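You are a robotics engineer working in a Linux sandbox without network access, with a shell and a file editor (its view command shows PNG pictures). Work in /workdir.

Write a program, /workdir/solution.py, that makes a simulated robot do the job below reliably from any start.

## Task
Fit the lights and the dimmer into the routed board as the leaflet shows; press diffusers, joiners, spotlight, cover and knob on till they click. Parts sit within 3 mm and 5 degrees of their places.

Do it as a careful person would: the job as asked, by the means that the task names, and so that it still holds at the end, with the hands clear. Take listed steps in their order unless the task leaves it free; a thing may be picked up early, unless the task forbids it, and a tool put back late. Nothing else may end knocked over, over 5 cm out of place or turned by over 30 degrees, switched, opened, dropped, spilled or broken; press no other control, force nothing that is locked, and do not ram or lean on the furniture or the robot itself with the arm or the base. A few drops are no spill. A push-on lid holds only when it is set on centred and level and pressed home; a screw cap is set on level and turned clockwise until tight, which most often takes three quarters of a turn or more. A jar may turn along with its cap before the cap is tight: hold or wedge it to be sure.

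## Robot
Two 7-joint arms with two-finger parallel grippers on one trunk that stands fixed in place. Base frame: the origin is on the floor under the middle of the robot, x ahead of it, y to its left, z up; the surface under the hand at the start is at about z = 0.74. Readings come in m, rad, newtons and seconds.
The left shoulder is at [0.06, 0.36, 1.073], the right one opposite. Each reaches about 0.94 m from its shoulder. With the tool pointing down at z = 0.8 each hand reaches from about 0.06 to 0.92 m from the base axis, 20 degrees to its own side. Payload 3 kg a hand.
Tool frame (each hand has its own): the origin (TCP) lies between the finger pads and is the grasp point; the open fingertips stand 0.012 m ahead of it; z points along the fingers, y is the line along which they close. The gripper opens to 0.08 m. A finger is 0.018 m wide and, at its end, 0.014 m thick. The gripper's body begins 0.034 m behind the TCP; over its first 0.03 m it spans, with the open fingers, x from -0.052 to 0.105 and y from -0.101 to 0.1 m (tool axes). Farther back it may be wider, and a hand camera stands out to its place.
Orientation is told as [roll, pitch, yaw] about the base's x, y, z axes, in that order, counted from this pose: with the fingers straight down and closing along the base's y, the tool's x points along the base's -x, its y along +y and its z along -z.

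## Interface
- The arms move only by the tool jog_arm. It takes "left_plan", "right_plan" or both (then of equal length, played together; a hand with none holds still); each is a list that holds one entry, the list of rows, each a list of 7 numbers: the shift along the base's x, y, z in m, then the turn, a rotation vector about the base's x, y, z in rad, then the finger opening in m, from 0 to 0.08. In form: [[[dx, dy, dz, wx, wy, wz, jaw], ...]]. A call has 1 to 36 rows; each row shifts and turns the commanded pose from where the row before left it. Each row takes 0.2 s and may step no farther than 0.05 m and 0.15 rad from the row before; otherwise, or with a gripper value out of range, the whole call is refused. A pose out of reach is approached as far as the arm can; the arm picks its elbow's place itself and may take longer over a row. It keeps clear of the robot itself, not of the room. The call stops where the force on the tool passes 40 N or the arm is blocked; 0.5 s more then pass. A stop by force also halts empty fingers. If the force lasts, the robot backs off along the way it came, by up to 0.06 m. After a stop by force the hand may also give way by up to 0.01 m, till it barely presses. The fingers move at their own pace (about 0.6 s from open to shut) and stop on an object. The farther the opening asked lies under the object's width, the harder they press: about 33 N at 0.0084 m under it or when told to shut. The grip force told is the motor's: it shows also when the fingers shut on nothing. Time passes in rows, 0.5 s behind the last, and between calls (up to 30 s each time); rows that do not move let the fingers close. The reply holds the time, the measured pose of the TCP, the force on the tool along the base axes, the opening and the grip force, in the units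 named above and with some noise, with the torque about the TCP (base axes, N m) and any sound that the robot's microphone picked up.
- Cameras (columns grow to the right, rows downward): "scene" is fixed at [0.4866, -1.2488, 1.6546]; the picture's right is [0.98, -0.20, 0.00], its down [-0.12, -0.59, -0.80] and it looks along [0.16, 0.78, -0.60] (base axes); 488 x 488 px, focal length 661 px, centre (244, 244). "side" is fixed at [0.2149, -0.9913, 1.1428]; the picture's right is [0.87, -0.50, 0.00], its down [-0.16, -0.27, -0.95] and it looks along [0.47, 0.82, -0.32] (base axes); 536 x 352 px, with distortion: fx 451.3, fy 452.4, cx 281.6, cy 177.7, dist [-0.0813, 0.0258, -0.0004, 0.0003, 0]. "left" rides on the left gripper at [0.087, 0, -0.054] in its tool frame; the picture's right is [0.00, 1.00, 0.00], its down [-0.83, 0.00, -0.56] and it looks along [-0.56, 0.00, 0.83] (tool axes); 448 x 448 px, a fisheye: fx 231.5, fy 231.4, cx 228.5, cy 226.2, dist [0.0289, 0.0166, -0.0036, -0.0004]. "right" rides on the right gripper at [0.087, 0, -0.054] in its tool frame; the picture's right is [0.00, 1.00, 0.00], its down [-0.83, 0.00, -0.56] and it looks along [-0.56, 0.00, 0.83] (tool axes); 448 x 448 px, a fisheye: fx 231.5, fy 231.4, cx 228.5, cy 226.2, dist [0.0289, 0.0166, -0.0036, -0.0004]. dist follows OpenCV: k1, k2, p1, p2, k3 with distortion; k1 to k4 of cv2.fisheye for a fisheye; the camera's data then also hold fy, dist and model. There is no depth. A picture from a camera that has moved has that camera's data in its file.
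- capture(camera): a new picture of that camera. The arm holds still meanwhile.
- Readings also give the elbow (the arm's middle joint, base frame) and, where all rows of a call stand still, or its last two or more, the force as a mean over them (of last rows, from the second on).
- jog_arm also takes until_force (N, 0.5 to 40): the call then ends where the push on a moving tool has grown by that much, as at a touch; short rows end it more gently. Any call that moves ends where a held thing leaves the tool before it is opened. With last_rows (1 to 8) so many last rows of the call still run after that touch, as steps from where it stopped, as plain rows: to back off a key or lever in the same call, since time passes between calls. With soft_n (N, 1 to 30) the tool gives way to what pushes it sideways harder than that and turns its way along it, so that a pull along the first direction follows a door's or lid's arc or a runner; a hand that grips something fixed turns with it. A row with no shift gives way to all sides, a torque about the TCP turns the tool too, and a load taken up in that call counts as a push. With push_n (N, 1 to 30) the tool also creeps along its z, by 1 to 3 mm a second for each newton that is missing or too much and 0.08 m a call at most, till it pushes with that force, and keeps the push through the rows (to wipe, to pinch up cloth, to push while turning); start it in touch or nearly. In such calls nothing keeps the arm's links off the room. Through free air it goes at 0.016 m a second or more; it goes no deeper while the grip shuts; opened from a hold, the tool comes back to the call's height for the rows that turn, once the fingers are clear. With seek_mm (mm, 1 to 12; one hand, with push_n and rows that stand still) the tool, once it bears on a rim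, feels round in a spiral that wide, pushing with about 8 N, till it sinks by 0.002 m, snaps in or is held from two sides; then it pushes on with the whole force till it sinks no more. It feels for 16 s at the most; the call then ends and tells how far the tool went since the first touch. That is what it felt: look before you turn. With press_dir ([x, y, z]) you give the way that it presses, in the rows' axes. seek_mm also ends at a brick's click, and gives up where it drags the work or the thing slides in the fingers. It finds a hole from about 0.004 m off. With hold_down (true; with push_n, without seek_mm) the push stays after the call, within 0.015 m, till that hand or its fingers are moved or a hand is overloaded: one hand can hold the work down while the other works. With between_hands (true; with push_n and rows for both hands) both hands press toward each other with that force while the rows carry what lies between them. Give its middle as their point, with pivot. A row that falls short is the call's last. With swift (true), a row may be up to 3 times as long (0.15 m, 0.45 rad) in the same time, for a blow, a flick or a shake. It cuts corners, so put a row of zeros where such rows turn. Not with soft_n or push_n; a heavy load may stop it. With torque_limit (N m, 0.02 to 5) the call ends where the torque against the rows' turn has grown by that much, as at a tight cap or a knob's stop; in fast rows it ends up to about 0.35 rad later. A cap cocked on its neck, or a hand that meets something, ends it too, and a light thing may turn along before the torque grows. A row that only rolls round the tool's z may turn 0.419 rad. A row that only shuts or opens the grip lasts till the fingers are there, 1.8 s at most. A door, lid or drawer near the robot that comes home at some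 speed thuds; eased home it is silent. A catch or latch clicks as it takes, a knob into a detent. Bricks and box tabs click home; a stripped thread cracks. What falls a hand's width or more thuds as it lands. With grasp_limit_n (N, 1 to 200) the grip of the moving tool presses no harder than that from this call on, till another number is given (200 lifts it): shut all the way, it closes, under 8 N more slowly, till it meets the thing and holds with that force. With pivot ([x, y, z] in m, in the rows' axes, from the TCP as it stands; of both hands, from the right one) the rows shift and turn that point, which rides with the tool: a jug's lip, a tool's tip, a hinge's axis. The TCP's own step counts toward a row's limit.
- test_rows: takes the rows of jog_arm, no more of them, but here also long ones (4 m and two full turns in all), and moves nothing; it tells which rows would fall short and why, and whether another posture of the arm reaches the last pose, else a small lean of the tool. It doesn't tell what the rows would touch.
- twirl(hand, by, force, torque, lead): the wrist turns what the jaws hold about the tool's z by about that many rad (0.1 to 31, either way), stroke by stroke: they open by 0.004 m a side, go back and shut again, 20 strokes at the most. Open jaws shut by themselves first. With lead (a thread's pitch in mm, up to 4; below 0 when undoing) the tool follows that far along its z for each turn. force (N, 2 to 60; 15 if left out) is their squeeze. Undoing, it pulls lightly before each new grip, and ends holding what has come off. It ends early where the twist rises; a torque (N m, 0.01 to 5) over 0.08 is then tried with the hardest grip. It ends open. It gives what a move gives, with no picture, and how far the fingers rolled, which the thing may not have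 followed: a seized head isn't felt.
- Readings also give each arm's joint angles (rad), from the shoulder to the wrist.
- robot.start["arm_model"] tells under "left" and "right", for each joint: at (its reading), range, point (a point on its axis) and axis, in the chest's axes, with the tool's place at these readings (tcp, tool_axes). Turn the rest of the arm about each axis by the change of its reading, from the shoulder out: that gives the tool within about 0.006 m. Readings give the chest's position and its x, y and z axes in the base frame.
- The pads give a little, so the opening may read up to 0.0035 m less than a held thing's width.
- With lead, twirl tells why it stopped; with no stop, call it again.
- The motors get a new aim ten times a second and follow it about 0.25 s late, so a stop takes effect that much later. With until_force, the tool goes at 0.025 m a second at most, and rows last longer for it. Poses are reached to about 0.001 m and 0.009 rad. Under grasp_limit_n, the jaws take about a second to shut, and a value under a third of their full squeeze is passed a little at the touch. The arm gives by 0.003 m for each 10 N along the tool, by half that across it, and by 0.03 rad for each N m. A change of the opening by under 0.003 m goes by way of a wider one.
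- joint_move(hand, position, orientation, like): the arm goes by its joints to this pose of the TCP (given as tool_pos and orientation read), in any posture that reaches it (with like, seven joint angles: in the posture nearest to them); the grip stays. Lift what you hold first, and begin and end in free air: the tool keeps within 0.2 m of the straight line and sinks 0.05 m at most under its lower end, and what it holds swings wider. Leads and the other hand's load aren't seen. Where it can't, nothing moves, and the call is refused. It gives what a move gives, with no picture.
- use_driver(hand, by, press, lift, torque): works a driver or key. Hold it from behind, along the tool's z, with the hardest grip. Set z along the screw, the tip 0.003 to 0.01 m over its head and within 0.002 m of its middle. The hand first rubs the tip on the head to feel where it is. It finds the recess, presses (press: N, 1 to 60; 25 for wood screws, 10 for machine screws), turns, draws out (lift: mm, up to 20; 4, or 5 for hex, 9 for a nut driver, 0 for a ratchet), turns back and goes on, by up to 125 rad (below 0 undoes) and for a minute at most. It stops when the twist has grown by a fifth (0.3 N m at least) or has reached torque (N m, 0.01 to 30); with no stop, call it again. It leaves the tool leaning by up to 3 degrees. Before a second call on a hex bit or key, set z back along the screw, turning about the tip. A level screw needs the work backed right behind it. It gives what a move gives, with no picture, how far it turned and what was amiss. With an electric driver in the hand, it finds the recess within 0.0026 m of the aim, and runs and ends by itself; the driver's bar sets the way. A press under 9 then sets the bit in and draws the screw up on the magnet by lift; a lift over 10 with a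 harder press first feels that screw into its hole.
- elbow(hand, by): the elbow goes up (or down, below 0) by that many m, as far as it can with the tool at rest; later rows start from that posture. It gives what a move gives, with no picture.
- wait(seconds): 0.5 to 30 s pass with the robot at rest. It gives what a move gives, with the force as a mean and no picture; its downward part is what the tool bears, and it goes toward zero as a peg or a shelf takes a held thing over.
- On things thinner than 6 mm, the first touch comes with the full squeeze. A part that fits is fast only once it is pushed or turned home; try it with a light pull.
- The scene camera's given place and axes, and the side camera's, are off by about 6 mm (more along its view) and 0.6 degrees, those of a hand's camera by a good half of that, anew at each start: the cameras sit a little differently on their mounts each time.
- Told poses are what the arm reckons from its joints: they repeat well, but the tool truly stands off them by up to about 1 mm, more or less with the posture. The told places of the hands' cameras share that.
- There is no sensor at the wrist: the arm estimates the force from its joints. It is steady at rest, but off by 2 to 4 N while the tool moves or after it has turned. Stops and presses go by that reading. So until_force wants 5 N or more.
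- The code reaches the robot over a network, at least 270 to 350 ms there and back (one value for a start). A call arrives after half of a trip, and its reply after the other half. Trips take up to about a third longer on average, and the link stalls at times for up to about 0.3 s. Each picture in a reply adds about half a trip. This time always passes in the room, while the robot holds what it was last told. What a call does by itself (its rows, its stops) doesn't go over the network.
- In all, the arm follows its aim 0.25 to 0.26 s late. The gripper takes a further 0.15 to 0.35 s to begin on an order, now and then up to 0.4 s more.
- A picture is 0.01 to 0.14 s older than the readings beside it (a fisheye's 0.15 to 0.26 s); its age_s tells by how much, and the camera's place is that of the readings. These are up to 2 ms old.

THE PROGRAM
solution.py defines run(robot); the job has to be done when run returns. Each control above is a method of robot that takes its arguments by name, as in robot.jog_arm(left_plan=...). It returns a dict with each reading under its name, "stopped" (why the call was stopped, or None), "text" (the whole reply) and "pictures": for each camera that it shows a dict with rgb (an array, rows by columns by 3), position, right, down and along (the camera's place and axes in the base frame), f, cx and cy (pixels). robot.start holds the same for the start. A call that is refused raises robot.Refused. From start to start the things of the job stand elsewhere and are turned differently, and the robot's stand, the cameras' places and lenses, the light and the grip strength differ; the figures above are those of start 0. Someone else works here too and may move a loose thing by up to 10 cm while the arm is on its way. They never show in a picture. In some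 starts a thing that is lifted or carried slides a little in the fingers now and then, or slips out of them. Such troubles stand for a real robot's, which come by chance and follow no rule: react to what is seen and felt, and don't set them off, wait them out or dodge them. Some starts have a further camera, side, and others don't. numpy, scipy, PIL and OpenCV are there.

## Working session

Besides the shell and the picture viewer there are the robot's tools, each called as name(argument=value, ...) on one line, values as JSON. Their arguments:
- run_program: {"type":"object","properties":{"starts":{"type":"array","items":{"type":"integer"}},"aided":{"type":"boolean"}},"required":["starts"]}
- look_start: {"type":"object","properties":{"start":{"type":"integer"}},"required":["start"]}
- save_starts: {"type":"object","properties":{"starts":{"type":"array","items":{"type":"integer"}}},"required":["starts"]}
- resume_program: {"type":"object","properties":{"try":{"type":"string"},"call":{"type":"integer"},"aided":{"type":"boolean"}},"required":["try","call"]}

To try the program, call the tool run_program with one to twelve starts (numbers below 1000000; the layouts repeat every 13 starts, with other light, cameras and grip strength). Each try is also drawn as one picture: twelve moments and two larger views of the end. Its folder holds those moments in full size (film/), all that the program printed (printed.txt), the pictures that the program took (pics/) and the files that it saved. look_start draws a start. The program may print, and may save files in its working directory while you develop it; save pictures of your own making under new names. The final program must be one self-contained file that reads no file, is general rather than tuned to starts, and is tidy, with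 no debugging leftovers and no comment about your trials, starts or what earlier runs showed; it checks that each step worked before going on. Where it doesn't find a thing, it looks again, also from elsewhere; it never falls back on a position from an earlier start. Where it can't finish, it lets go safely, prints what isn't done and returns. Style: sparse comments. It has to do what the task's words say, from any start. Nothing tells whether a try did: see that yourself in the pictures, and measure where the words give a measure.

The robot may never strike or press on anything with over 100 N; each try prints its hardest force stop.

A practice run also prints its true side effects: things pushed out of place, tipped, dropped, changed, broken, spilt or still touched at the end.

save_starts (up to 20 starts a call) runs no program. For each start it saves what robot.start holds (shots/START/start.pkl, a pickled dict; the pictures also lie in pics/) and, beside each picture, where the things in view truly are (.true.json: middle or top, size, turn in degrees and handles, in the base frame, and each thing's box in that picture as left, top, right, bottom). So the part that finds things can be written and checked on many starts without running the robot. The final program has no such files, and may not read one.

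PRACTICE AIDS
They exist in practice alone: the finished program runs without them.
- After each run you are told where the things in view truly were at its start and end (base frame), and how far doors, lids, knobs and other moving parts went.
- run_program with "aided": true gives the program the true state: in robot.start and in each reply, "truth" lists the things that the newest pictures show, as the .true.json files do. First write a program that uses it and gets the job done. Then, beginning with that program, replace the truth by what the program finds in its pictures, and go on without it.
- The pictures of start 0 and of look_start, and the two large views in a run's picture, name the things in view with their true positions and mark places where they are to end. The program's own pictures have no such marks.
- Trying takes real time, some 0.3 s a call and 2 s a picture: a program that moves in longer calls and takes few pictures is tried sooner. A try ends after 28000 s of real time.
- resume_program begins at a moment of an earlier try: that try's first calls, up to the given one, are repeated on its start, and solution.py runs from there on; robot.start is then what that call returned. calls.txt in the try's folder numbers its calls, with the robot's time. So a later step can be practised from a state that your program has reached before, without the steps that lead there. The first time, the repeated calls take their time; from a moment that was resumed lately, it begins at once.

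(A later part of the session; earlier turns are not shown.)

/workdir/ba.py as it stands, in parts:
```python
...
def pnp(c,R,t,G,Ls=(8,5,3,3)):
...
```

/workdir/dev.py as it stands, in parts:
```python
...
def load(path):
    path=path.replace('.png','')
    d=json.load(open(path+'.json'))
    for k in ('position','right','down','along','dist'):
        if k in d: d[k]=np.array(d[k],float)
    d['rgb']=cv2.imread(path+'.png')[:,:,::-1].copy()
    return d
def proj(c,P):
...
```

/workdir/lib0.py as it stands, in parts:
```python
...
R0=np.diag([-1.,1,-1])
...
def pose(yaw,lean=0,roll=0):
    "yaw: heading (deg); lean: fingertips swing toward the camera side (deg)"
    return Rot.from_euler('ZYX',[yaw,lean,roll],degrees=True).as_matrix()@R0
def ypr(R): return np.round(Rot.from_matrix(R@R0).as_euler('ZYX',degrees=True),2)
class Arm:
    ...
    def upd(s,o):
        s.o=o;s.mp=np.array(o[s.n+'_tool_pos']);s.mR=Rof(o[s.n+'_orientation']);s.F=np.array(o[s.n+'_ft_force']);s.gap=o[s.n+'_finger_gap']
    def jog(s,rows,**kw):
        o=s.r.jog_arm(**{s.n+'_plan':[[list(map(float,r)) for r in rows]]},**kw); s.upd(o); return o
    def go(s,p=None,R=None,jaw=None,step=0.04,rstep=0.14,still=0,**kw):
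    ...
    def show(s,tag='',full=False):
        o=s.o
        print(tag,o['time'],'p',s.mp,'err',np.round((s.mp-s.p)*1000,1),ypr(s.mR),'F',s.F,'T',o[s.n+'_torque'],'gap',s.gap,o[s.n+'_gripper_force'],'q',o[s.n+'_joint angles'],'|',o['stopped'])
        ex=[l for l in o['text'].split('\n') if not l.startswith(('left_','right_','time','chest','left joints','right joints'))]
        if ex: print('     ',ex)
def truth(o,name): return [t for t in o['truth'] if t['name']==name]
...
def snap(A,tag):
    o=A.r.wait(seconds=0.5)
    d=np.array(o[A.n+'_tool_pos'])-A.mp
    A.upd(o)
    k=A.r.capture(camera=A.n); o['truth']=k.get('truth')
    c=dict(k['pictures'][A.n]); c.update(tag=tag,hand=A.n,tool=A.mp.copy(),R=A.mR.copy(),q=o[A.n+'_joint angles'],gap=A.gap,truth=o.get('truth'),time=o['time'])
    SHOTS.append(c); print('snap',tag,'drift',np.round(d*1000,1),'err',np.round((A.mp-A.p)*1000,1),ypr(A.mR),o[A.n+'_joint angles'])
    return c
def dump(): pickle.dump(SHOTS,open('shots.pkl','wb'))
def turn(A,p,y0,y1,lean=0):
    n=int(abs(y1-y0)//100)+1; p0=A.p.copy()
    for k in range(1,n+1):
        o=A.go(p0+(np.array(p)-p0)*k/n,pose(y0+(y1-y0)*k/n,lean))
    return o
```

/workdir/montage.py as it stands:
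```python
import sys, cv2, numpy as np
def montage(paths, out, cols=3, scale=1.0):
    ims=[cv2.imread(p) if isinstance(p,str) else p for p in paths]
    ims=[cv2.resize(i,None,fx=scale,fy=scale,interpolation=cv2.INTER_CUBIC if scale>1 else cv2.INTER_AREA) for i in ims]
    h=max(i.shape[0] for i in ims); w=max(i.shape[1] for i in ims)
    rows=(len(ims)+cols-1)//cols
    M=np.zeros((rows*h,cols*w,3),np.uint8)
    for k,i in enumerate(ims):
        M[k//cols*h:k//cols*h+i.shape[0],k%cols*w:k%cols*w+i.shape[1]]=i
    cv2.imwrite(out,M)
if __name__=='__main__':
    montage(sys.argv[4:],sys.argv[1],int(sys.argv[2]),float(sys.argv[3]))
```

```bash
cd /workdir; cat > he.py <<'E'
from ba import *
S=pickle.load(open('ba.pkl','rb'))
G=dict(j1=(-125,70,31.6),j2=(125,70,31.6),j3=(125,-70,31.6),spot=(0,-30,49.6),long=(0,70,211.6,19.6),med=(125,0,19.6,103.6),short=(-125,18,19.6,67.6),mod=(-125,-56,45.6,45.6),board=(0,0,340,220))
for c in S:
    c['Rq'],c['tq'],c['b'],sd,n=pnp(c,c['Rq'],c['tq'],G,(3,3)); print('%.2f %.2f'%(c['b'],sd),end=' | ')
print()
Rn=np.array([[0,1,0],[-0.8267,0,-0.5627],[-0.5627,0,0.8267]]).T
for hand in ('right','left'):
  C=[c for c in S if c['hand']==hand]
  for mode in ('cam','tool'):
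    def res(x):
        Rb=Rot.from_rotvec(x[6:9]).as_matrix()@Rot.from_euler('z',-88,degrees=True).as_matrix(); tb=np.array([0.778,-0.037,0.764])+x[9:12]/1000; out=[]
        for c in C:
            if mode=='cam': Rt=np.array([c['right'],c['down'],c['along']]).T@Rn.T; pc=c['position']
            else: Rt=c['R']; pc=c['tool']+Rt@[0.087,0,-0.054]
            Rc=Rt@Rot.from_rotvec(x[:3]).as_matrix()@Rn; pc=pc+Rt@x[3:6]/1000
            Rm=Rb@c['Rq'].T; pm=tb-Rm@c['tq']
            # error of a point 0.15 ahead of the camera
            e=(pm+Rm@[0,0,0.15])-(pc+Rc@[0,0,0.15])
            out.append(np.r_[e*1000,Rot.from_matrix(Rm@Rc.T).as_rotvec()*200])
        return np.array(out)
    r=least_squares(lambda x:res(x).ravel(),np.zeros(12),x_scale='jac')
    print(hand,mode,'rot',np.degrees(r.x[:3]),'pos',r.x[3:6],'board rot',np.degrees(r.x[6:9]),'pos',r.x[9:12],'rms',res(r.x).std(0))
    if mode=='cam' or 1: print(np.round(res(r.x).T,2))
E
python3 he.py
```

```text
-0.07 0.16 | -0.08 0.17 | -0.09 0.17 | -0.13 0.13 | -0.08 0.18 | -0.14 0.17 | -0.03 0.11 | -0.11 0.16 | -0.08 0.15 | -0.08 0.12 | -0.18 0.18 | -0.08 0.19 | -0.10 0.18 | -0.13 0.13 | -0.12 0.14 | -0.12 0.16 | -0.08 0.12 | -0.10 0.17 | -0.05 0.17 | -0.07 0.12 | 
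right cam rot [-0.066  0.35   0.171] pos [-1.194  0.378 -0.899] board rot [ 0.098 -0.131  0.421] pos [0.261 0.458 1.232] rms [0.171 0.2   0.297 0.255 0.423 0.089]
[[-0.08  0.11  0.18  0.09  0.06  0.   -0.4   0.2   0.02 -0.18]
 [ 0.09  0.06 -0.25  0.08 -0.15  0.23 -0.19  0.35  0.07 -0.29]
 [-0.42 -0.14 -0.57  0.07  0.49  0.06  0.19  0.13  0.23 -0.05]
 [-0.02 -0.1   0.12 -0.47 -0.03 -0.01 -0.01 -0.26 -0.07  0.58]
 [-0.19 -0.07 -0.5   0.47  0.88 -0.01 -0.13  0.43 -0.52 -0.21]
 [ 0.14  0.11  0.12 -0.06  0.06  0.01 -0.05 -0.05 -0.15  0.01]]
right tool rot [-0.064  0.39   0.229] pos [-1.667  0.527 -0.445] board rot [ 0.11  -0.033  0.294] pos [0.513 0.737 1.322] rms [0.146 0.201 0.228 0.295 0.393 0.165]
[[-0.1   0.03  0.11  0.26 -0.12 -0.01 -0.31  0.04  0.09  0.  ]
 [ 0.02 -0.14 -0.16  0.03 -0.1   0.14 -0.05  0.5   0.02 -0.27]
 [-0.03 -0.24 -0.41 -0.04  0.34  0.25  0.09  0.18  0.1  -0.25]
 [-0.13 -0.24  0.2  -0.56  0.14  0.04 -0.18 -0.17  0.03  0.61]
 [-0.15 -0.14 -0.36  0.32  0.84  0.1  -0.16  0.37 -0.6  -0.18]
 [ 0.24  0.23  0.27 -0.02 -0.   -0.14 -0.24  0.01 -0.12 -0.04]]
left cam rot [-0.394  0.028  0.233] pos [ 4.958  2.855 -4.654] board rot [-0.058 -0.109  0.376] pos [-0.084 -0.157  2.35 ] rms [0.26  0.192 0.155 0.204 0.301 0.162]
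[[ 0.06  0.04 -0.25  0.23  0.02 -0.03  0.58  0.01 -0.25 -0.4 ]
 [ 0.14 -0.26 -0.12 -0.01 -0.13  0.08  0.48 -0.08 -0.02 -0.07]
 [ 0.22  0.07  0.08 -0.18  0.09  0.2  -0.06 -0.28 -0.04 -0.11]
 [ 0.12  0.23  0.15  0.11  0.21 -0.31 -0.33  0.22  0.01 -0.14]
 [ 0.09  0.22 -0.28 -0.1   0.03  0.58  0.37 -0.28 -0.33 -0.29]
 [ 0.08  0.16  0.29  0.15  0.05 -0.12 -0.17 -0.27 -0.04 -0.02]]
left tool rot [-0.39   0.039  0.194] pos [ 4.578  2.883 -4.177] board rot [-0.047 -0.04   0.349] pos [ 0.274 -0.084  0.423] rms [0.299 0.132 0.155 0.255 0.268 0.171]
[[ 0.26 -0.05 -0.08 -0.02 -0.35  0.05  0.68 -0.   -0.03 -0.47]
 [-0.04 -0.34 -0.07  0.08  0.14  0.06  0.05 -0.06  0.06  0.12]
 [ 0.19  0.24 -0.05 -0.22  0.09  0.07  0.13 -0.14 -0.19 -0.12]
 [ 0.04  0.14  0.2   0.04  0.35 -0.49 -0.42  0.12  0.15 -0.1 ]
 [-0.03  0.02 -0.16  0.01  0.17  0.5   0.28 -0.26 -0.29 -0.43]
 [ 0.11  0.21  0.05  0.17 -0.03  0.13 -0.34 -0.26  0.06  0.04]]
```

```bash
cd /workdir; cat > crops.py <<'E'
from dev import *
import sys
S=pickle.load(open('runs/005_start7/shots.pkl','rb'))[20:]
ims=[];last=None
for c in S:
    T=[t for t in c['truth'] if t['name']==c['tag']]
    t=min(T,key=lambda t:np.linalg.norm(np.array(t['centre'])[:2]-c['tool'][:2]))
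    p=proj(c,t['centre']); r=70 if 'long' in c['tag'] or 'medium' in c['tag'] else 52
    im=cv2.getRectSubPix(c['rgb'][:,:,::-1].copy(),(2*r,2*r),tuple(map(float,p)))
    ims.append(cv2.resize(im,(380,380),interpolation=cv2.INTER_CUBIC)[::-1,::-1])
print([c['tag'] for c in S[::4]])
montage(ims[:20],'v/a.png',4,1);montage(ims[20:],'v/b.png',4,1)
E
python3 crops.py
```

```text
['long light bar', 'short light bar', 'dimmer module', 'long diffuser', 'medium diffuser', 'short diffuser', 'round joiner', 'round joiner', 'round joiner', 'dimmer cover']
```

View /workdir/v/a.png

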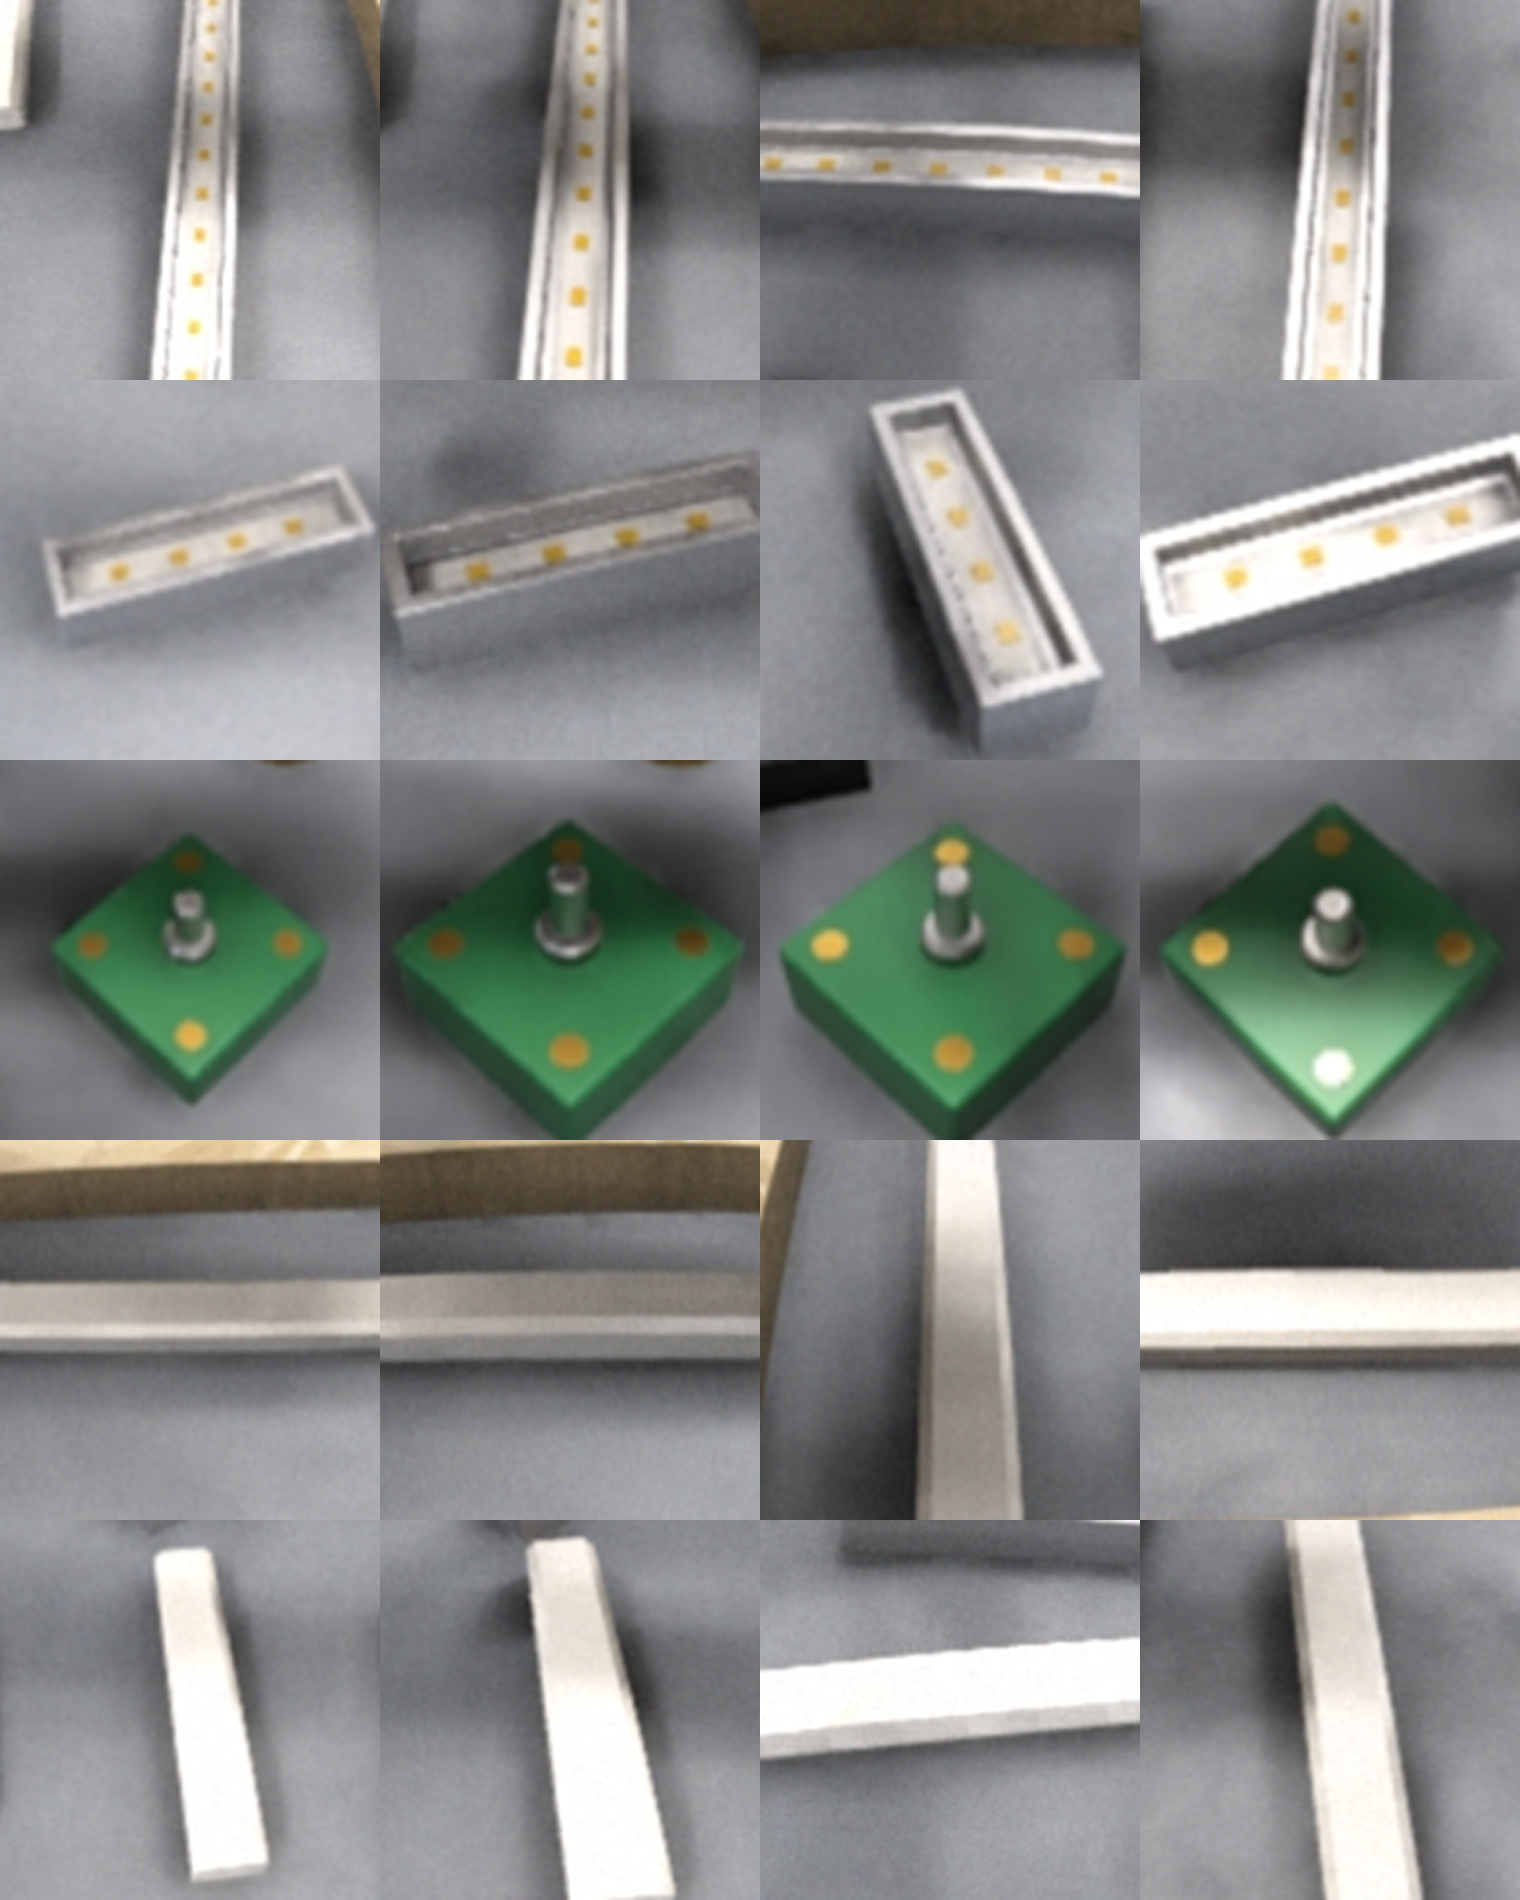

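```bash
cd /workdir; for s in 0 7 4 8 3; do cat shots/$s/pics/000_side.json; echo; done
cat lib0.py > solution.py; cat >> solution.py <<'E'
def run(robot):
    A=Arm(robot,'right')
    cam=robot.start['pictures']['side']
    names=['short diffuser','round spotlight','dimmer cover','dimmer knob','round joiner','dimmer module']
    T=robot.start['truth']
    for n in names:
        t=truth(robot.start,n)[0]; c=np.array(t['centre']); yaw=t['yaw']
        if n=='short diffuser': yaw=(yaw+90)%180-90
        elif n in('dimmer cover','dimmer module'): yaw=(yaw+45)%90-45
        else: yaw=0
        lean=0
        if n=='dimmer cover': yaw=130; lean=12
        A.go([A.p[0],A.p[1],0.9]); turn(A,[c[0],c[1],0.9],ypr(A.R)[0],yaw,lean)
        A.go([c[0],c[1],0.8],jaw=min(0.08,t['size'][1]+0.02)); o=robot.capture(camera='right'); t2=min(truth(o,n),key=lambda k:np.linalg.norm(np.array(k['centre'])-c)); c=np.array(t2['centre'])
        z=0.756 if n!='dimmer module' else 0.758
        A.go([c[0],c[1],0.8]);A.go([c[0],c[1],z],step=0.01); A.go(jaw=0); A.show('grip '+n); snap(A,n+' grip')
        A.go([c[0],c[1],0.95]); turn(A,[0.6,-0.45,1.0],yaw,0); A.show('up'); snap(A,n+' up')
        q=A.o['right_joint angles']
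        P=cam['position']+cam['along']*0.16
        for k,(zz) in enumerate((-cam['along']*0.75+cam['down']*0.66,cam['down']*0.98-0.2*cam['along'])):
            zz=zz/np.linalg.norm(zz); yy=cam['right']; R=np.c_[np.cross(yy,zz),yy,zz]
            if R[2,0]<0 and k==0 or (k==1 and R[:,0]@cam['along']<0): R=R@np.diag([-1,-1,1])
            try:
                o=robot.joint_move(hand='right',position=P.tolist(),orientation=Rot.from_matrix(R@R0).as_euler('xyz').tolist()); A.upd(o); A.show('shown')
                robot.capture(camera='side')
            except robot.Refused as e: print('refused',e)
        o=robot.joint_move(hand='right',position=[0.6,-0.45,1.0],orientation=[0,0,0],like=q); A.upd(o);A.p=A.mp.copy();A.R=A.mR.copy()
        turn(A,[c[0],c[1],0.9],0,yaw,lean);A.go([c[0],c[1],z+0.01]);A.go([c[0],c[1],z+0.001],step=0.005);A.go(jaw=min(0.08,t['size'][1]+0.02))
    A.go([A.p[0],A.p[1],0.9])
    dump()
E
```

```text
{"position": [0.2149, -0.9913, 1.1428], "right": [0.8675, -0.4974, 0.0], "down": [-0.1572, -0.2741, -0.9488], "along": [0.4719, 0.8231, -0.316], "f": 451.3, "cx": 281.6, "cy": 177.7, "fy": 452.4, "dist": [-0.0813, 0.0258, -0.0004, 0.0003, 0], "model": "radial", "age_s": 0.036}
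{"position": [-0.0788, 0.9445, 1.1634], "right": [-0.7573, -0.6531, 0.0], "down": [-0.1667, 0.1933, -0.9669], "along": [0.6315, -0.7322, -0.2552], "f": 451.3, "cx": 281.6, "cy": 177.7, "fy": 452.4, "dist": [-0.0813, 0.0258, -0.0004, 0.0003, 0], "model": "radial", "age_s": 0.104}
{"position": [0.026, -0.6839, 1.1607], "right": [0.6787, -0.7344, 0.0], "down": [-0.2459, -0.2272, -0.9423], "along": [0.692, 0.6395, -0.3348], "f": 421.0, "cx": 281.6, "cy": 177.7, "fy": 422.0, "dist": [-0.0813, 0.0258, -0.0004, 0.0003, 0], "model": "radial", "age_s": 0.056}
{"position": [0.1426, 0.684, 1.1036], "right": [-0.7257, -0.688, 0.0], "down": [-0.204, 0.2151, -0.955], "along": [0.6571, -0.6931, -0.2965], "f": 451.3, "cx": 281.6, "cy": 177.7, "fy": 452.4, "dist": [-0.0813, 0.0258, -0.0004, 0.0003, 0], "model": "radial", "age_s": 0.043}
{"position": [-0.138, 0.9436, 1.3283], "right": [-0.7256, -0.6881, 0.0], "down": [-0.2491, 0.2627, -0.9322], "along": [0.6414, -0.6764, -0.362], "f": 451.3, "cx": 281.6, "cy": 177.7, "fy": 452.4, "dist": [-0.0813, 0.0258, -0.0004, 0.0003, 0], "model": "radial", "age_s": 0.038}
```

run_program(starts=[0], aided=true)

```text
start 0: the program ran to its end; ended at 248 s after 137 calls; force stops 0; side effects: none; picture: runs/006_start0/film.png
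truly, at the start (base frame, m): routed board middle [0.783, -0.09, 0.752], turned 85.0 degrees; long light bar middle [0.759, 0.118, 0.748], turned -1.0 degrees; medium light bar middle [0.736, 0.27, 0.748], turned 32.0 degrees; short light bar middle [0.615, 0.293, 0.748], turned 25.0 degrees; dimmer module middle [0.636, -0.409, 0.759], turned 39.0 degrees; long diffuser middle [0.72, 0.189, 0.748], turned -8.0 degrees; medium diffuser middle [0.904, 0.3, 0.748], turned 32.0 degrees; short diffuser middle [0.606, 0.046, 0.748], turned -173.0 degrees; round joiner middle [0.693, -0.521, 0.751], turned -66.0 degrees; round joiner middle [0.867, -0.308, 0.751], turned -28.0 degrees; round joiner middle [0.815, -0.413, 0.751], turned 2.0 degrees; round spotlight middle [0.726, -0.35, 0.751], turned 83.0 degrees; dimmer cover middle [0.853, -0.484, 0.747], turned -50.0 degrees; dimmer knob middle [0.723, -0.608, 0.749], turned -108.0 degrees
truly, at the end (base frame, m): routed board middle [0.783, -0.09, 0.752], turned 85.0 degrees; long light bar middle [0.759, 0.118, 0.748], turned -1.0 degrees; medium light bar middle [0.736, 0.27, 0.748], turned 32.0 degrees; short light bar middle [0.615, 0.293, 0.748], turned 25.0 degrees; dimmer module middle [0.636, -0.41, 0.759], turned 39.0 degrees; long diffuser middle [0.72, 0.189, 0.748], turned -8.0 degrees; medium diffuser middle [0.904, 0.3, 0.748], turned 32.0 degrees; short diffuser middle [0.605, 0.045, 0.748], turned -173.0 degrees; round joiner middle [0.691, -0.522, 0.751], turned -58.0 degrees; round joiner middle [0.867, -0.308, 0.751], turned -28.0 degrees; round joiner middle [0.815, -0.413, 0.751], turned 2.0 degrees; round spotlight middle [0.732, -0.351, 0.751], turned 79.0 degrees; dimmer cover middle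 [0.857, -0.487, 0.747], turned -50.0 degrees; dimmer knob middle [0.724, -0.608, 0.749], turned -104.0 degrees; black plug middle [0.658, -0.695, 0.747], turned 90.0 degrees; red plug middle [0.75, -0.675, 0.747], turned 90.0 degrees
T [0.05, -0.42, 0.03] gap 0.0264 33.1 q [-1.1, -0.094, 0.201, 2.346, -1.454, 1.028, -0.993] | None
shown 160.9 p [ 0.2907 -0.8599  1.0922] err [-309.3 -409.9   92.2] [-119.69  -29.91   -0.23] F [ 1.6 -4.7 -0.7] T [0.04, 0.49, -0.21] gap 0.0264 33.0 q [-1.639, -0.141, 0.583, 2.246, -0.52, 0.808, 1.367] | None
grip round joiner 182.5 p [ 0.6929 -0.5218  0.7561] err [-0.1 -0.8  0.1] [ 0.17 -0.11  0.  ] F [-0.5  0.5 -0.7] T [-0.13, -0.09, 0.01] gap 0.0288 33.4 q [-0.229, 0.792, -0.023, 1.759, 0.03, 0.588, -0.272] | None
snap round joiner grip drift [0.  0.  0.1] err [-0.1 -0.8  0.2] [ 0.17 -0.11  0.  ] [-0.229, 0.792, -0.023, 1.759, 0.03, 0.588, -0.272]
up 187.8 p [ 0.5997 -0.4498  1.    ] err [-0.3  0.2  0. ] [ 0.17 -0.11  0.  ] F [ 1.6  0.2 -1.2] T [-0.07, 0.22, -0.03] gap 0.0288 32.3 q [-0.157, 0.077, -0.007, 2.166, 0.0, 0.895, -0.169] | None
snap round joiner up drift [ 0.3 -0.1  0.3] err [0.  0.1 0.3] [ 0.17 -0.11  0.  ] [-0.159, 0.079, -0.007, 2.164, 0.002, 0.897, -0.169]
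shown 193.1 p [ 0.2899 -0.8594  1.0924] err [-310.1 -409.4   92.4] [60.1  67.21  0.  ] F [-0.7  3.5  0.6] T [0.0, -0.48, 0.04] gap 0.0288 32.2 q [-1.086, -0.096, 0.187, 2.349, -1.457, 1.026, -0.993] | None
shown 198.9 p [ 0.2903 -0.8596  1.0921] err [-309.7 -409.6   92.1] [-119.52  -30.19   -0.17] F [ 1.7 -4.6 -1.1] T [0.27, 0.43, -0.21] gap 0.0288 32.0 q [-1.679, -0.148, 0.621, 2.251, -0.517, 0.801, 1.361] | None
grip dimmer module 219.6 p [ 0.636  -0.4099  0.7591] err [ 0.  -0.9  1.1] [39.02 -0.11  0.23] F [0.1 2.5 0.1] T [-0.16, -0.14, 0.07] gap 0.0432 33.1 q [-0.173, 0.635, 0.079, 2.072, -0.099, 0.442, -0.7] | None
snap dimmer module grip drift [0. 0. 0.] err [ 0.  -0.9  1.1] [39.02 -0.11  0.23] [-0.173, 0.635, 0.079, 2.072, -0.099, 0.442, -0.7]
up 225.2 p [ 0.6    -0.451   1.0004] err [ 0.  -1.   0.4] [ 0.29  0.   -0.11] F [0.5 1.  0.2] T [-0.15, 0.08, 0.08] gap 0.0432 33.6 q [-0.208, 0.079, 0.042, 2.162, -0.005, 0.901, -0.168] | None
snap dimmer module up drift [ 0.1  0.2 -0.2] err [ 0.1 -0.8  0.2] [-0.11  0.   -0.11] [-0.208, 0.08, 0.042, 2.161, -0.007, 0.901, -0.159]
shown 230.4 p [ 0.2896 -0.8598  1.0923] err [-310.4 -409.8   92.3] [59.7  66.92 -0.52] F [-0.7  3.7  1.3] T [0.09, -0.38, 0.18] gap 0.0432 32.6 q [-1.112, -0.098, 0.209, 2.349, -1.452, 1.018, -0.995] | None
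shown 236.3 p [ 0.2901 -0.8591  1.0923] err [-309.9 -409.1   92.3] [-119.98  -30.14    0.11] F [ 0.9 -3.8 -0.2] T [-0.03, 0.44, -0.18] gap 0.0432 32.1 q [-1.651, -0.148, 0.595, 2.253, -0.52, 0.801, 1.368] | None
```

```bash
cd /workdir; grep -E "^(grip|up|refused)" runs/006_start0/printed.txt | cut -c1-190; python3 -c "
from dev import *
F=sorted(glob.glob('runs/006_start0/pics/*_side.png'))[1:]
print(len(F))
ims=[cv2.imread(f)[60:290,150:420] for f in F]
montage(ims,'v/a.png',4,1.5)
S=pickle.load(open('runs/006_start0/shots.pkl','rb'))
montage([c['rgb'][200:420,110:340,::-1] for c in S],'v/b.png',4,1.6)
"
```

```text
grip short diffuser 10.4 p [0.6057 0.0465 0.7562] err [-0.3  0.5  0.2] [6.99 0.   0.  ] F [-0.2  0.2  0.4] T [-0.12, 0.01, -0.13] gap 0.0172 33.3 q [0.508, 0.866, 0.147, 1.627, -0.183, 0.663
up 17.6 p [ 0.5995 -0.4455  1.009 ] err [0. 0. 0.] [ 0.8  -0.69  2.52] F [ 0.5  1.  -0.9] T [-0.11, 0.02, -0.12] gap 0.0172 32.7 q [-0.07, 0.063, -0.099, 2.161, 0.066, 0.915, -0.223] | None
grip round spotlight 53.1 p [ 0.725  -0.3506  0.7562] err [-1.  -0.6  0.2] [-0.11  0.11  0.  ] F [ 0.   0.4 -0.3] T [-0.05, -0.04, 0.05] gap 0.0524 33.4 q [0.016, 0.82, -0.002, 1.702, 0.002,
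up 58.9 p [ 0.5992 -0.4514  0.9998] err [-0.8 -1.4 -0.2] [-0.11  0.11  0.  ] F [ 1.4  0.3 -0.7] T [-0.09, 0.15, -0.03] gap 0.0524 32.9 q [-0.101, 0.079, -0.068, 2.164, 0.005, 0.901, -0.171] 
grip dimmer cover 95.1 p [ 0.8533 -0.484   0.7552] err [ 0.3  0.  -0.8] [129.83  12.09   0.  ] F [-2.1  5.   0.6] T [-0.1, -0.65, -0.01] gap 0.0528 32.8 q [-0.257, 1.234, 0.215, 0.967, -0.46
up 104.4 p [ 0.5988 -0.4504  1.0006] err [-1.2 -0.4  0.6] [0.23 0.23 0.17] F [-0.1  0.2  0.1] T [-0.07, 0.05, 0.06] gap 0.0528 33.1 q [-0.234, 0.079, 0.068, 2.161, -0.003, 0.906, -0.168] | N
grip dimmer knob 143.9 p [ 0.7246 -0.6085  0.7556] err [ 1.6 -0.5 -0.4] [-0.17 -0.17  0.11] F [ 0.3  0.5 -1.1] T [-0.07, 0.1, 0.01] gap 0.0268 33.7 q [-0.333, 0.937, -0.031, 1.475, 0.042, 0.
up 149.8 p [ 0.6005 -0.4508  0.9995] err [ 0.5 -0.8 -0.5] [-0.17 -0.11  0.11] F [-0.3 -0.4 -1.5] T [-0.02, -0.08, -0.01] gap 0.0268 32.1 q [-0.18, 0.08, 0.012, 2.162, 0.002, 0.895, -0.164] |
grip round joiner 182.5 p [ 0.6929 -0.5218  0.7561] err [-0.1 -0.8  0.1] [ 0.17 -0.11  0.  ] F [-0.5  0.5 -0.7] T [-0.13, -0.09, 0.01] gap 0.0288 33.4 q [-0.229, 0.792, -0.023, 1.759, 0.03, 
up 187.8 p [ 0.5997 -0.4498  1.    ] err [-0.3  0.2  0. ] [ 0.17 -0.11  0.  ] F [ 1.6  0.2 -1.2] T [-0.07, 0.22, -0.03] gap 0.0288 32.3 q [-0.157, 0.077, -0.007, 2.166, 0.0, 0.895, -0.169] |
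grip dimmer module 219.6 p [ 0.636  -0.4099  0.7591] err [ 0.  -0.9  1.1] [39.02 -0.11  0.23] F [0.1 2.5 0.1] T [-0.16, -0.14, 0.07] gap 0.0432 33.1 q [-0.173, 0.635, 0.079, 2.072, -0.099, 0
up 225.2 p [ 0.6    -0.451   1.0004] err [ 0.  -1.   0.4] [ 0.29  0.   -0.11] F [0.5 1.  0.2] T [-0.15, 0.08, 0.08] gap 0.0432 33.6 q [-0.208, 0.079, 0.042, 2.162, -0.005, 0.901, -0.168] | N
12
```

View /workdir/v/a.png

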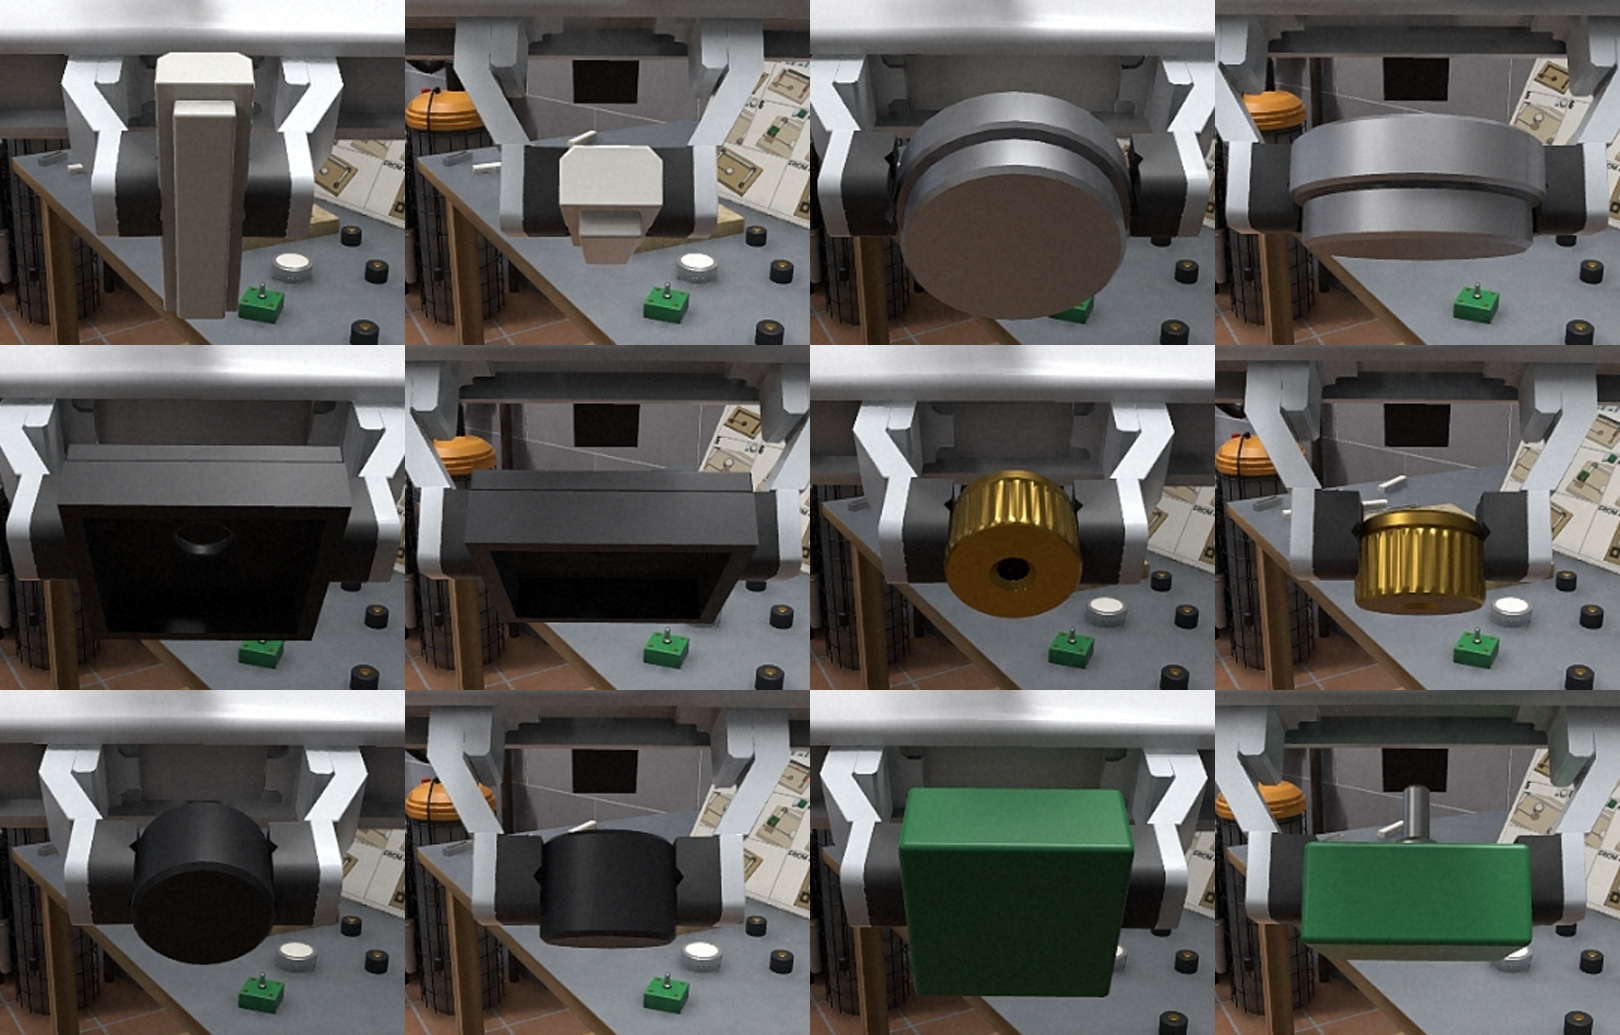

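View /workdir/v/b.png

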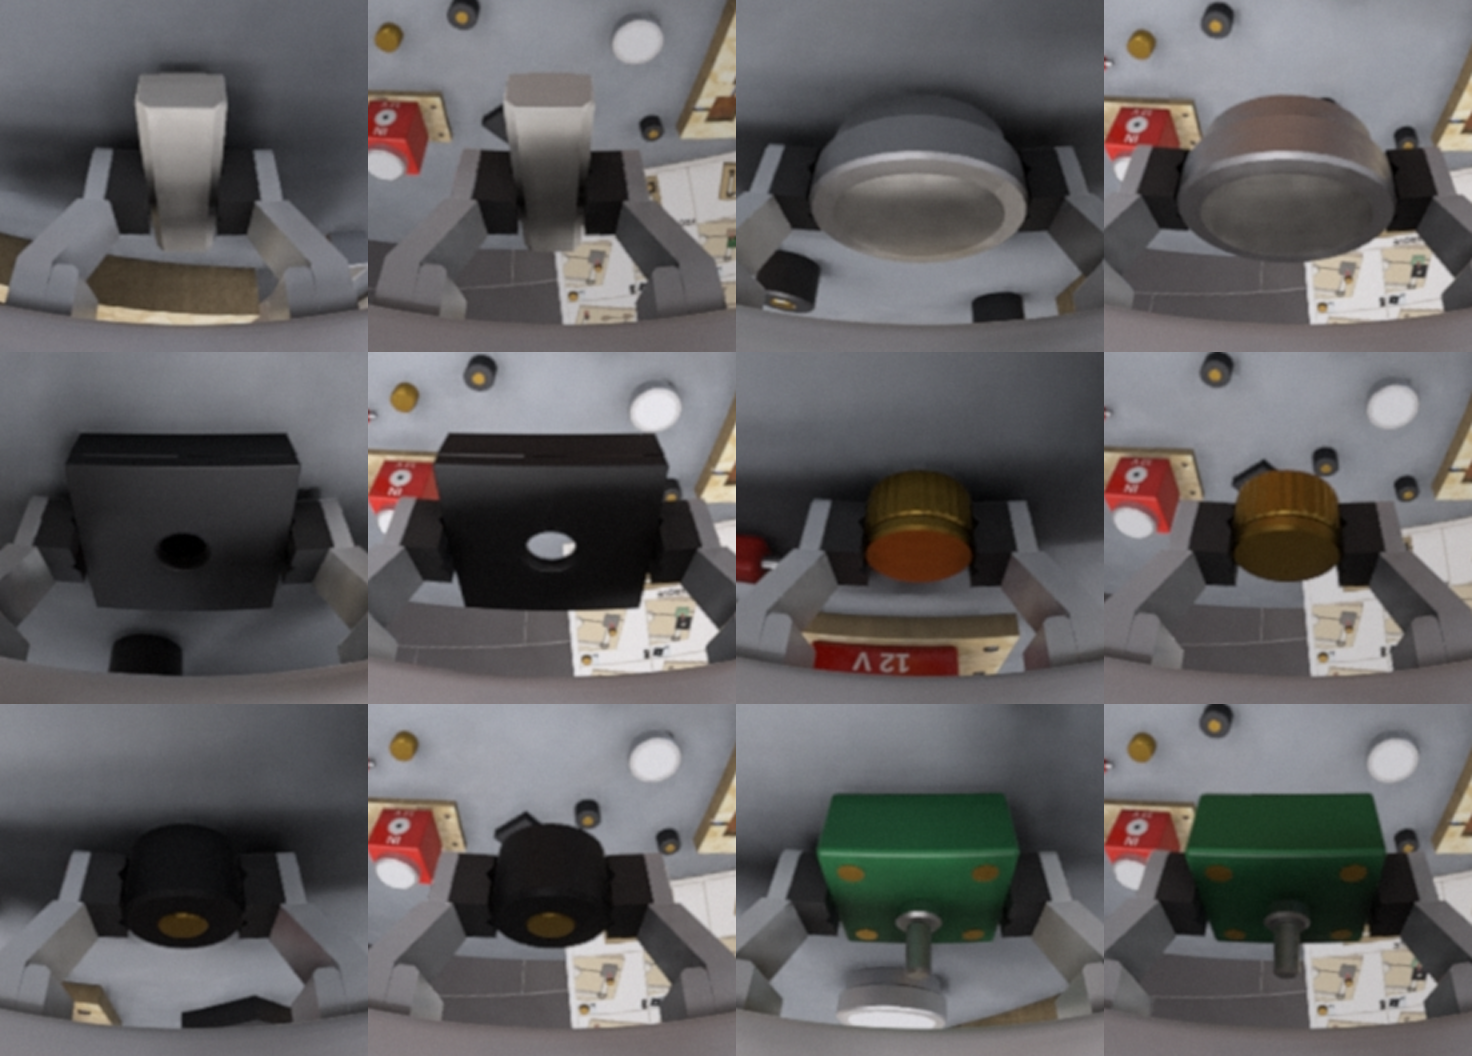

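```bash
cd /workdir; cat >> lib0.py <<'E'
def extra(o): return [l[:150] for l in o['text'].split('\n') if not l.startswith(('left_','right_','time','chest','left joints','right joints','stops so far'))]
def fine(A,p,R,n=4,tol=0.00015):
    out=[]
    for k in range(n):
        d=np.array(p)-A.mp; w=Rot.from_matrix(R@A.mR.T).as_rotvec()
        out.append((np.round(d*1000,1).tolist(),np.round(w*1000).tolist()))
        if np.abs(d).max()<tol and np.abs(w).max()<0.002: break
        A.jog([[*d,*w,A.jaw],[0]*6+[A.jaw],[0]*6+[A.jaw]])
    A.p=np.array(p,float);A.R=R
    return out
E
cat lib0.py > solution.py; cat >> solution.py <<'E'
def probe(A,dz,n,fmax=30):
    F0=A.F.copy()
    for k in range(n):
        o=A.jog([[0,0,-dz,0,0,0,A.jaw],[0]*6+[A.jaw],[0]*6+[A.jaw]])
        print('     z %.4f'%A.mp[2],'xy',np.round((A.mp-A.p)[:2]*1000,1),'F',np.round(A.F-F0,1),extra(o))
        if o['stopped'] or A.F[2]-F0[2]>fmax: break
    A.p=A.mp.copy()
def run(robot):
    L=Arm(robot,'left');A=Arm(robot,'right')
    by=np.radians(-87.68); B=np.array([0.7784,-0.0365]); c,s=np.cos(by),np.sin(by)
    def seat(u,v): return B+np.array([c*u-s*v,s*u+c*v])/1000
    jobs=[(L,'short light bar',(-125,18),0.010,17,2.32,0,0.016,0),(L,'short diffuser',(-125,18),0.009,11,2.32,0,0.016,0.008),
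      (A,'round joiner',(125,-70),0.010,0,0,0,0.022,0),(A,'round spotlight',(0,-30),0.010,180,180,12,0.022,0),
      (A,'dimmer module',(-125,-56),0.008,135,182.32,12,0.020,0),(A,'dimmer cover',(-125,-56),0.010,194,182.32,12,0.015,0.012),(A,'dimmer knob',(-125,-56),0.010,180,182.32,12,0.018,0.028)]
    for H,n,uv,depth,y0,y1,lean,h,rim in jobs:
        print('=====',n)
        if H is A and L.p[1]<0.4: L.go([L.p[0],L.p[1],0.95]); L.go([0.5,0.45,1.0])
        t=truth(robot.start,n)[0]; cc=np.array(t['centre'])
        if n=='short light bar': y0=-73
        H.go([H.p[0],H.p[1],0.9]); turn(H,[cc[0]-0.02,cc[1],0.9],ypr(H.R)[0]%360 if ypr(H.R)[0]<-120 else ypr(H.R)[0],y0,lean)
        R=pose(y0,lean); l=np.radians(lean); low=0.012*np.cos(l)+0.009*np.sin(l)
        H.go([cc[0],cc[1],0.81],jaw=min(0.08,t['size'][1]+0.016)); o=robot.capture(camera=H.n); cc=np.array(min(truth(o,n),key=lambda k:np.linalg.norm(np.array(k['centre'])-cc))['centre'])
        z=0.74+h-depth+low
        H.go([cc[0],cc[1],z+0.02]);H.go([cc[0],cc[1],z],step=0.01); print(fine(H,[cc[0],cc[1],z],R)); H.go(jaw=0); H.show('grip'); snap(H,n+' grip')
        H.go([cc[0],cc[1],z+0.07]); P=seat(*uv); turn(H,[*P,z+0.07],y0,y1,lean); snap(H,n+' over')
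        zz=z+0.024+rim+0.003; H.go([*P,zz],step=0.01); print(fine(H,[*P,zz],pose(y1,lean))); snap(H,n+' hover')
        print('  tcp z with bottom at board top %.4f'%(z+0.024))
        probe(H,0.001,26,12 if n in('short light bar','dimmer module') else 28)
        H.go([H.p[0],H.p[1],H.p[2]+0.001],jaw=None); H.go(jaw=min(0.08,t['size'][1]+0.012)); H.go([H.p[0],H.p[1],0.85]); k=snap(H,n+' after'); print(truth(k,n),truth(k,'routed board'))
    dump()
E
```

```text
(no output)
```

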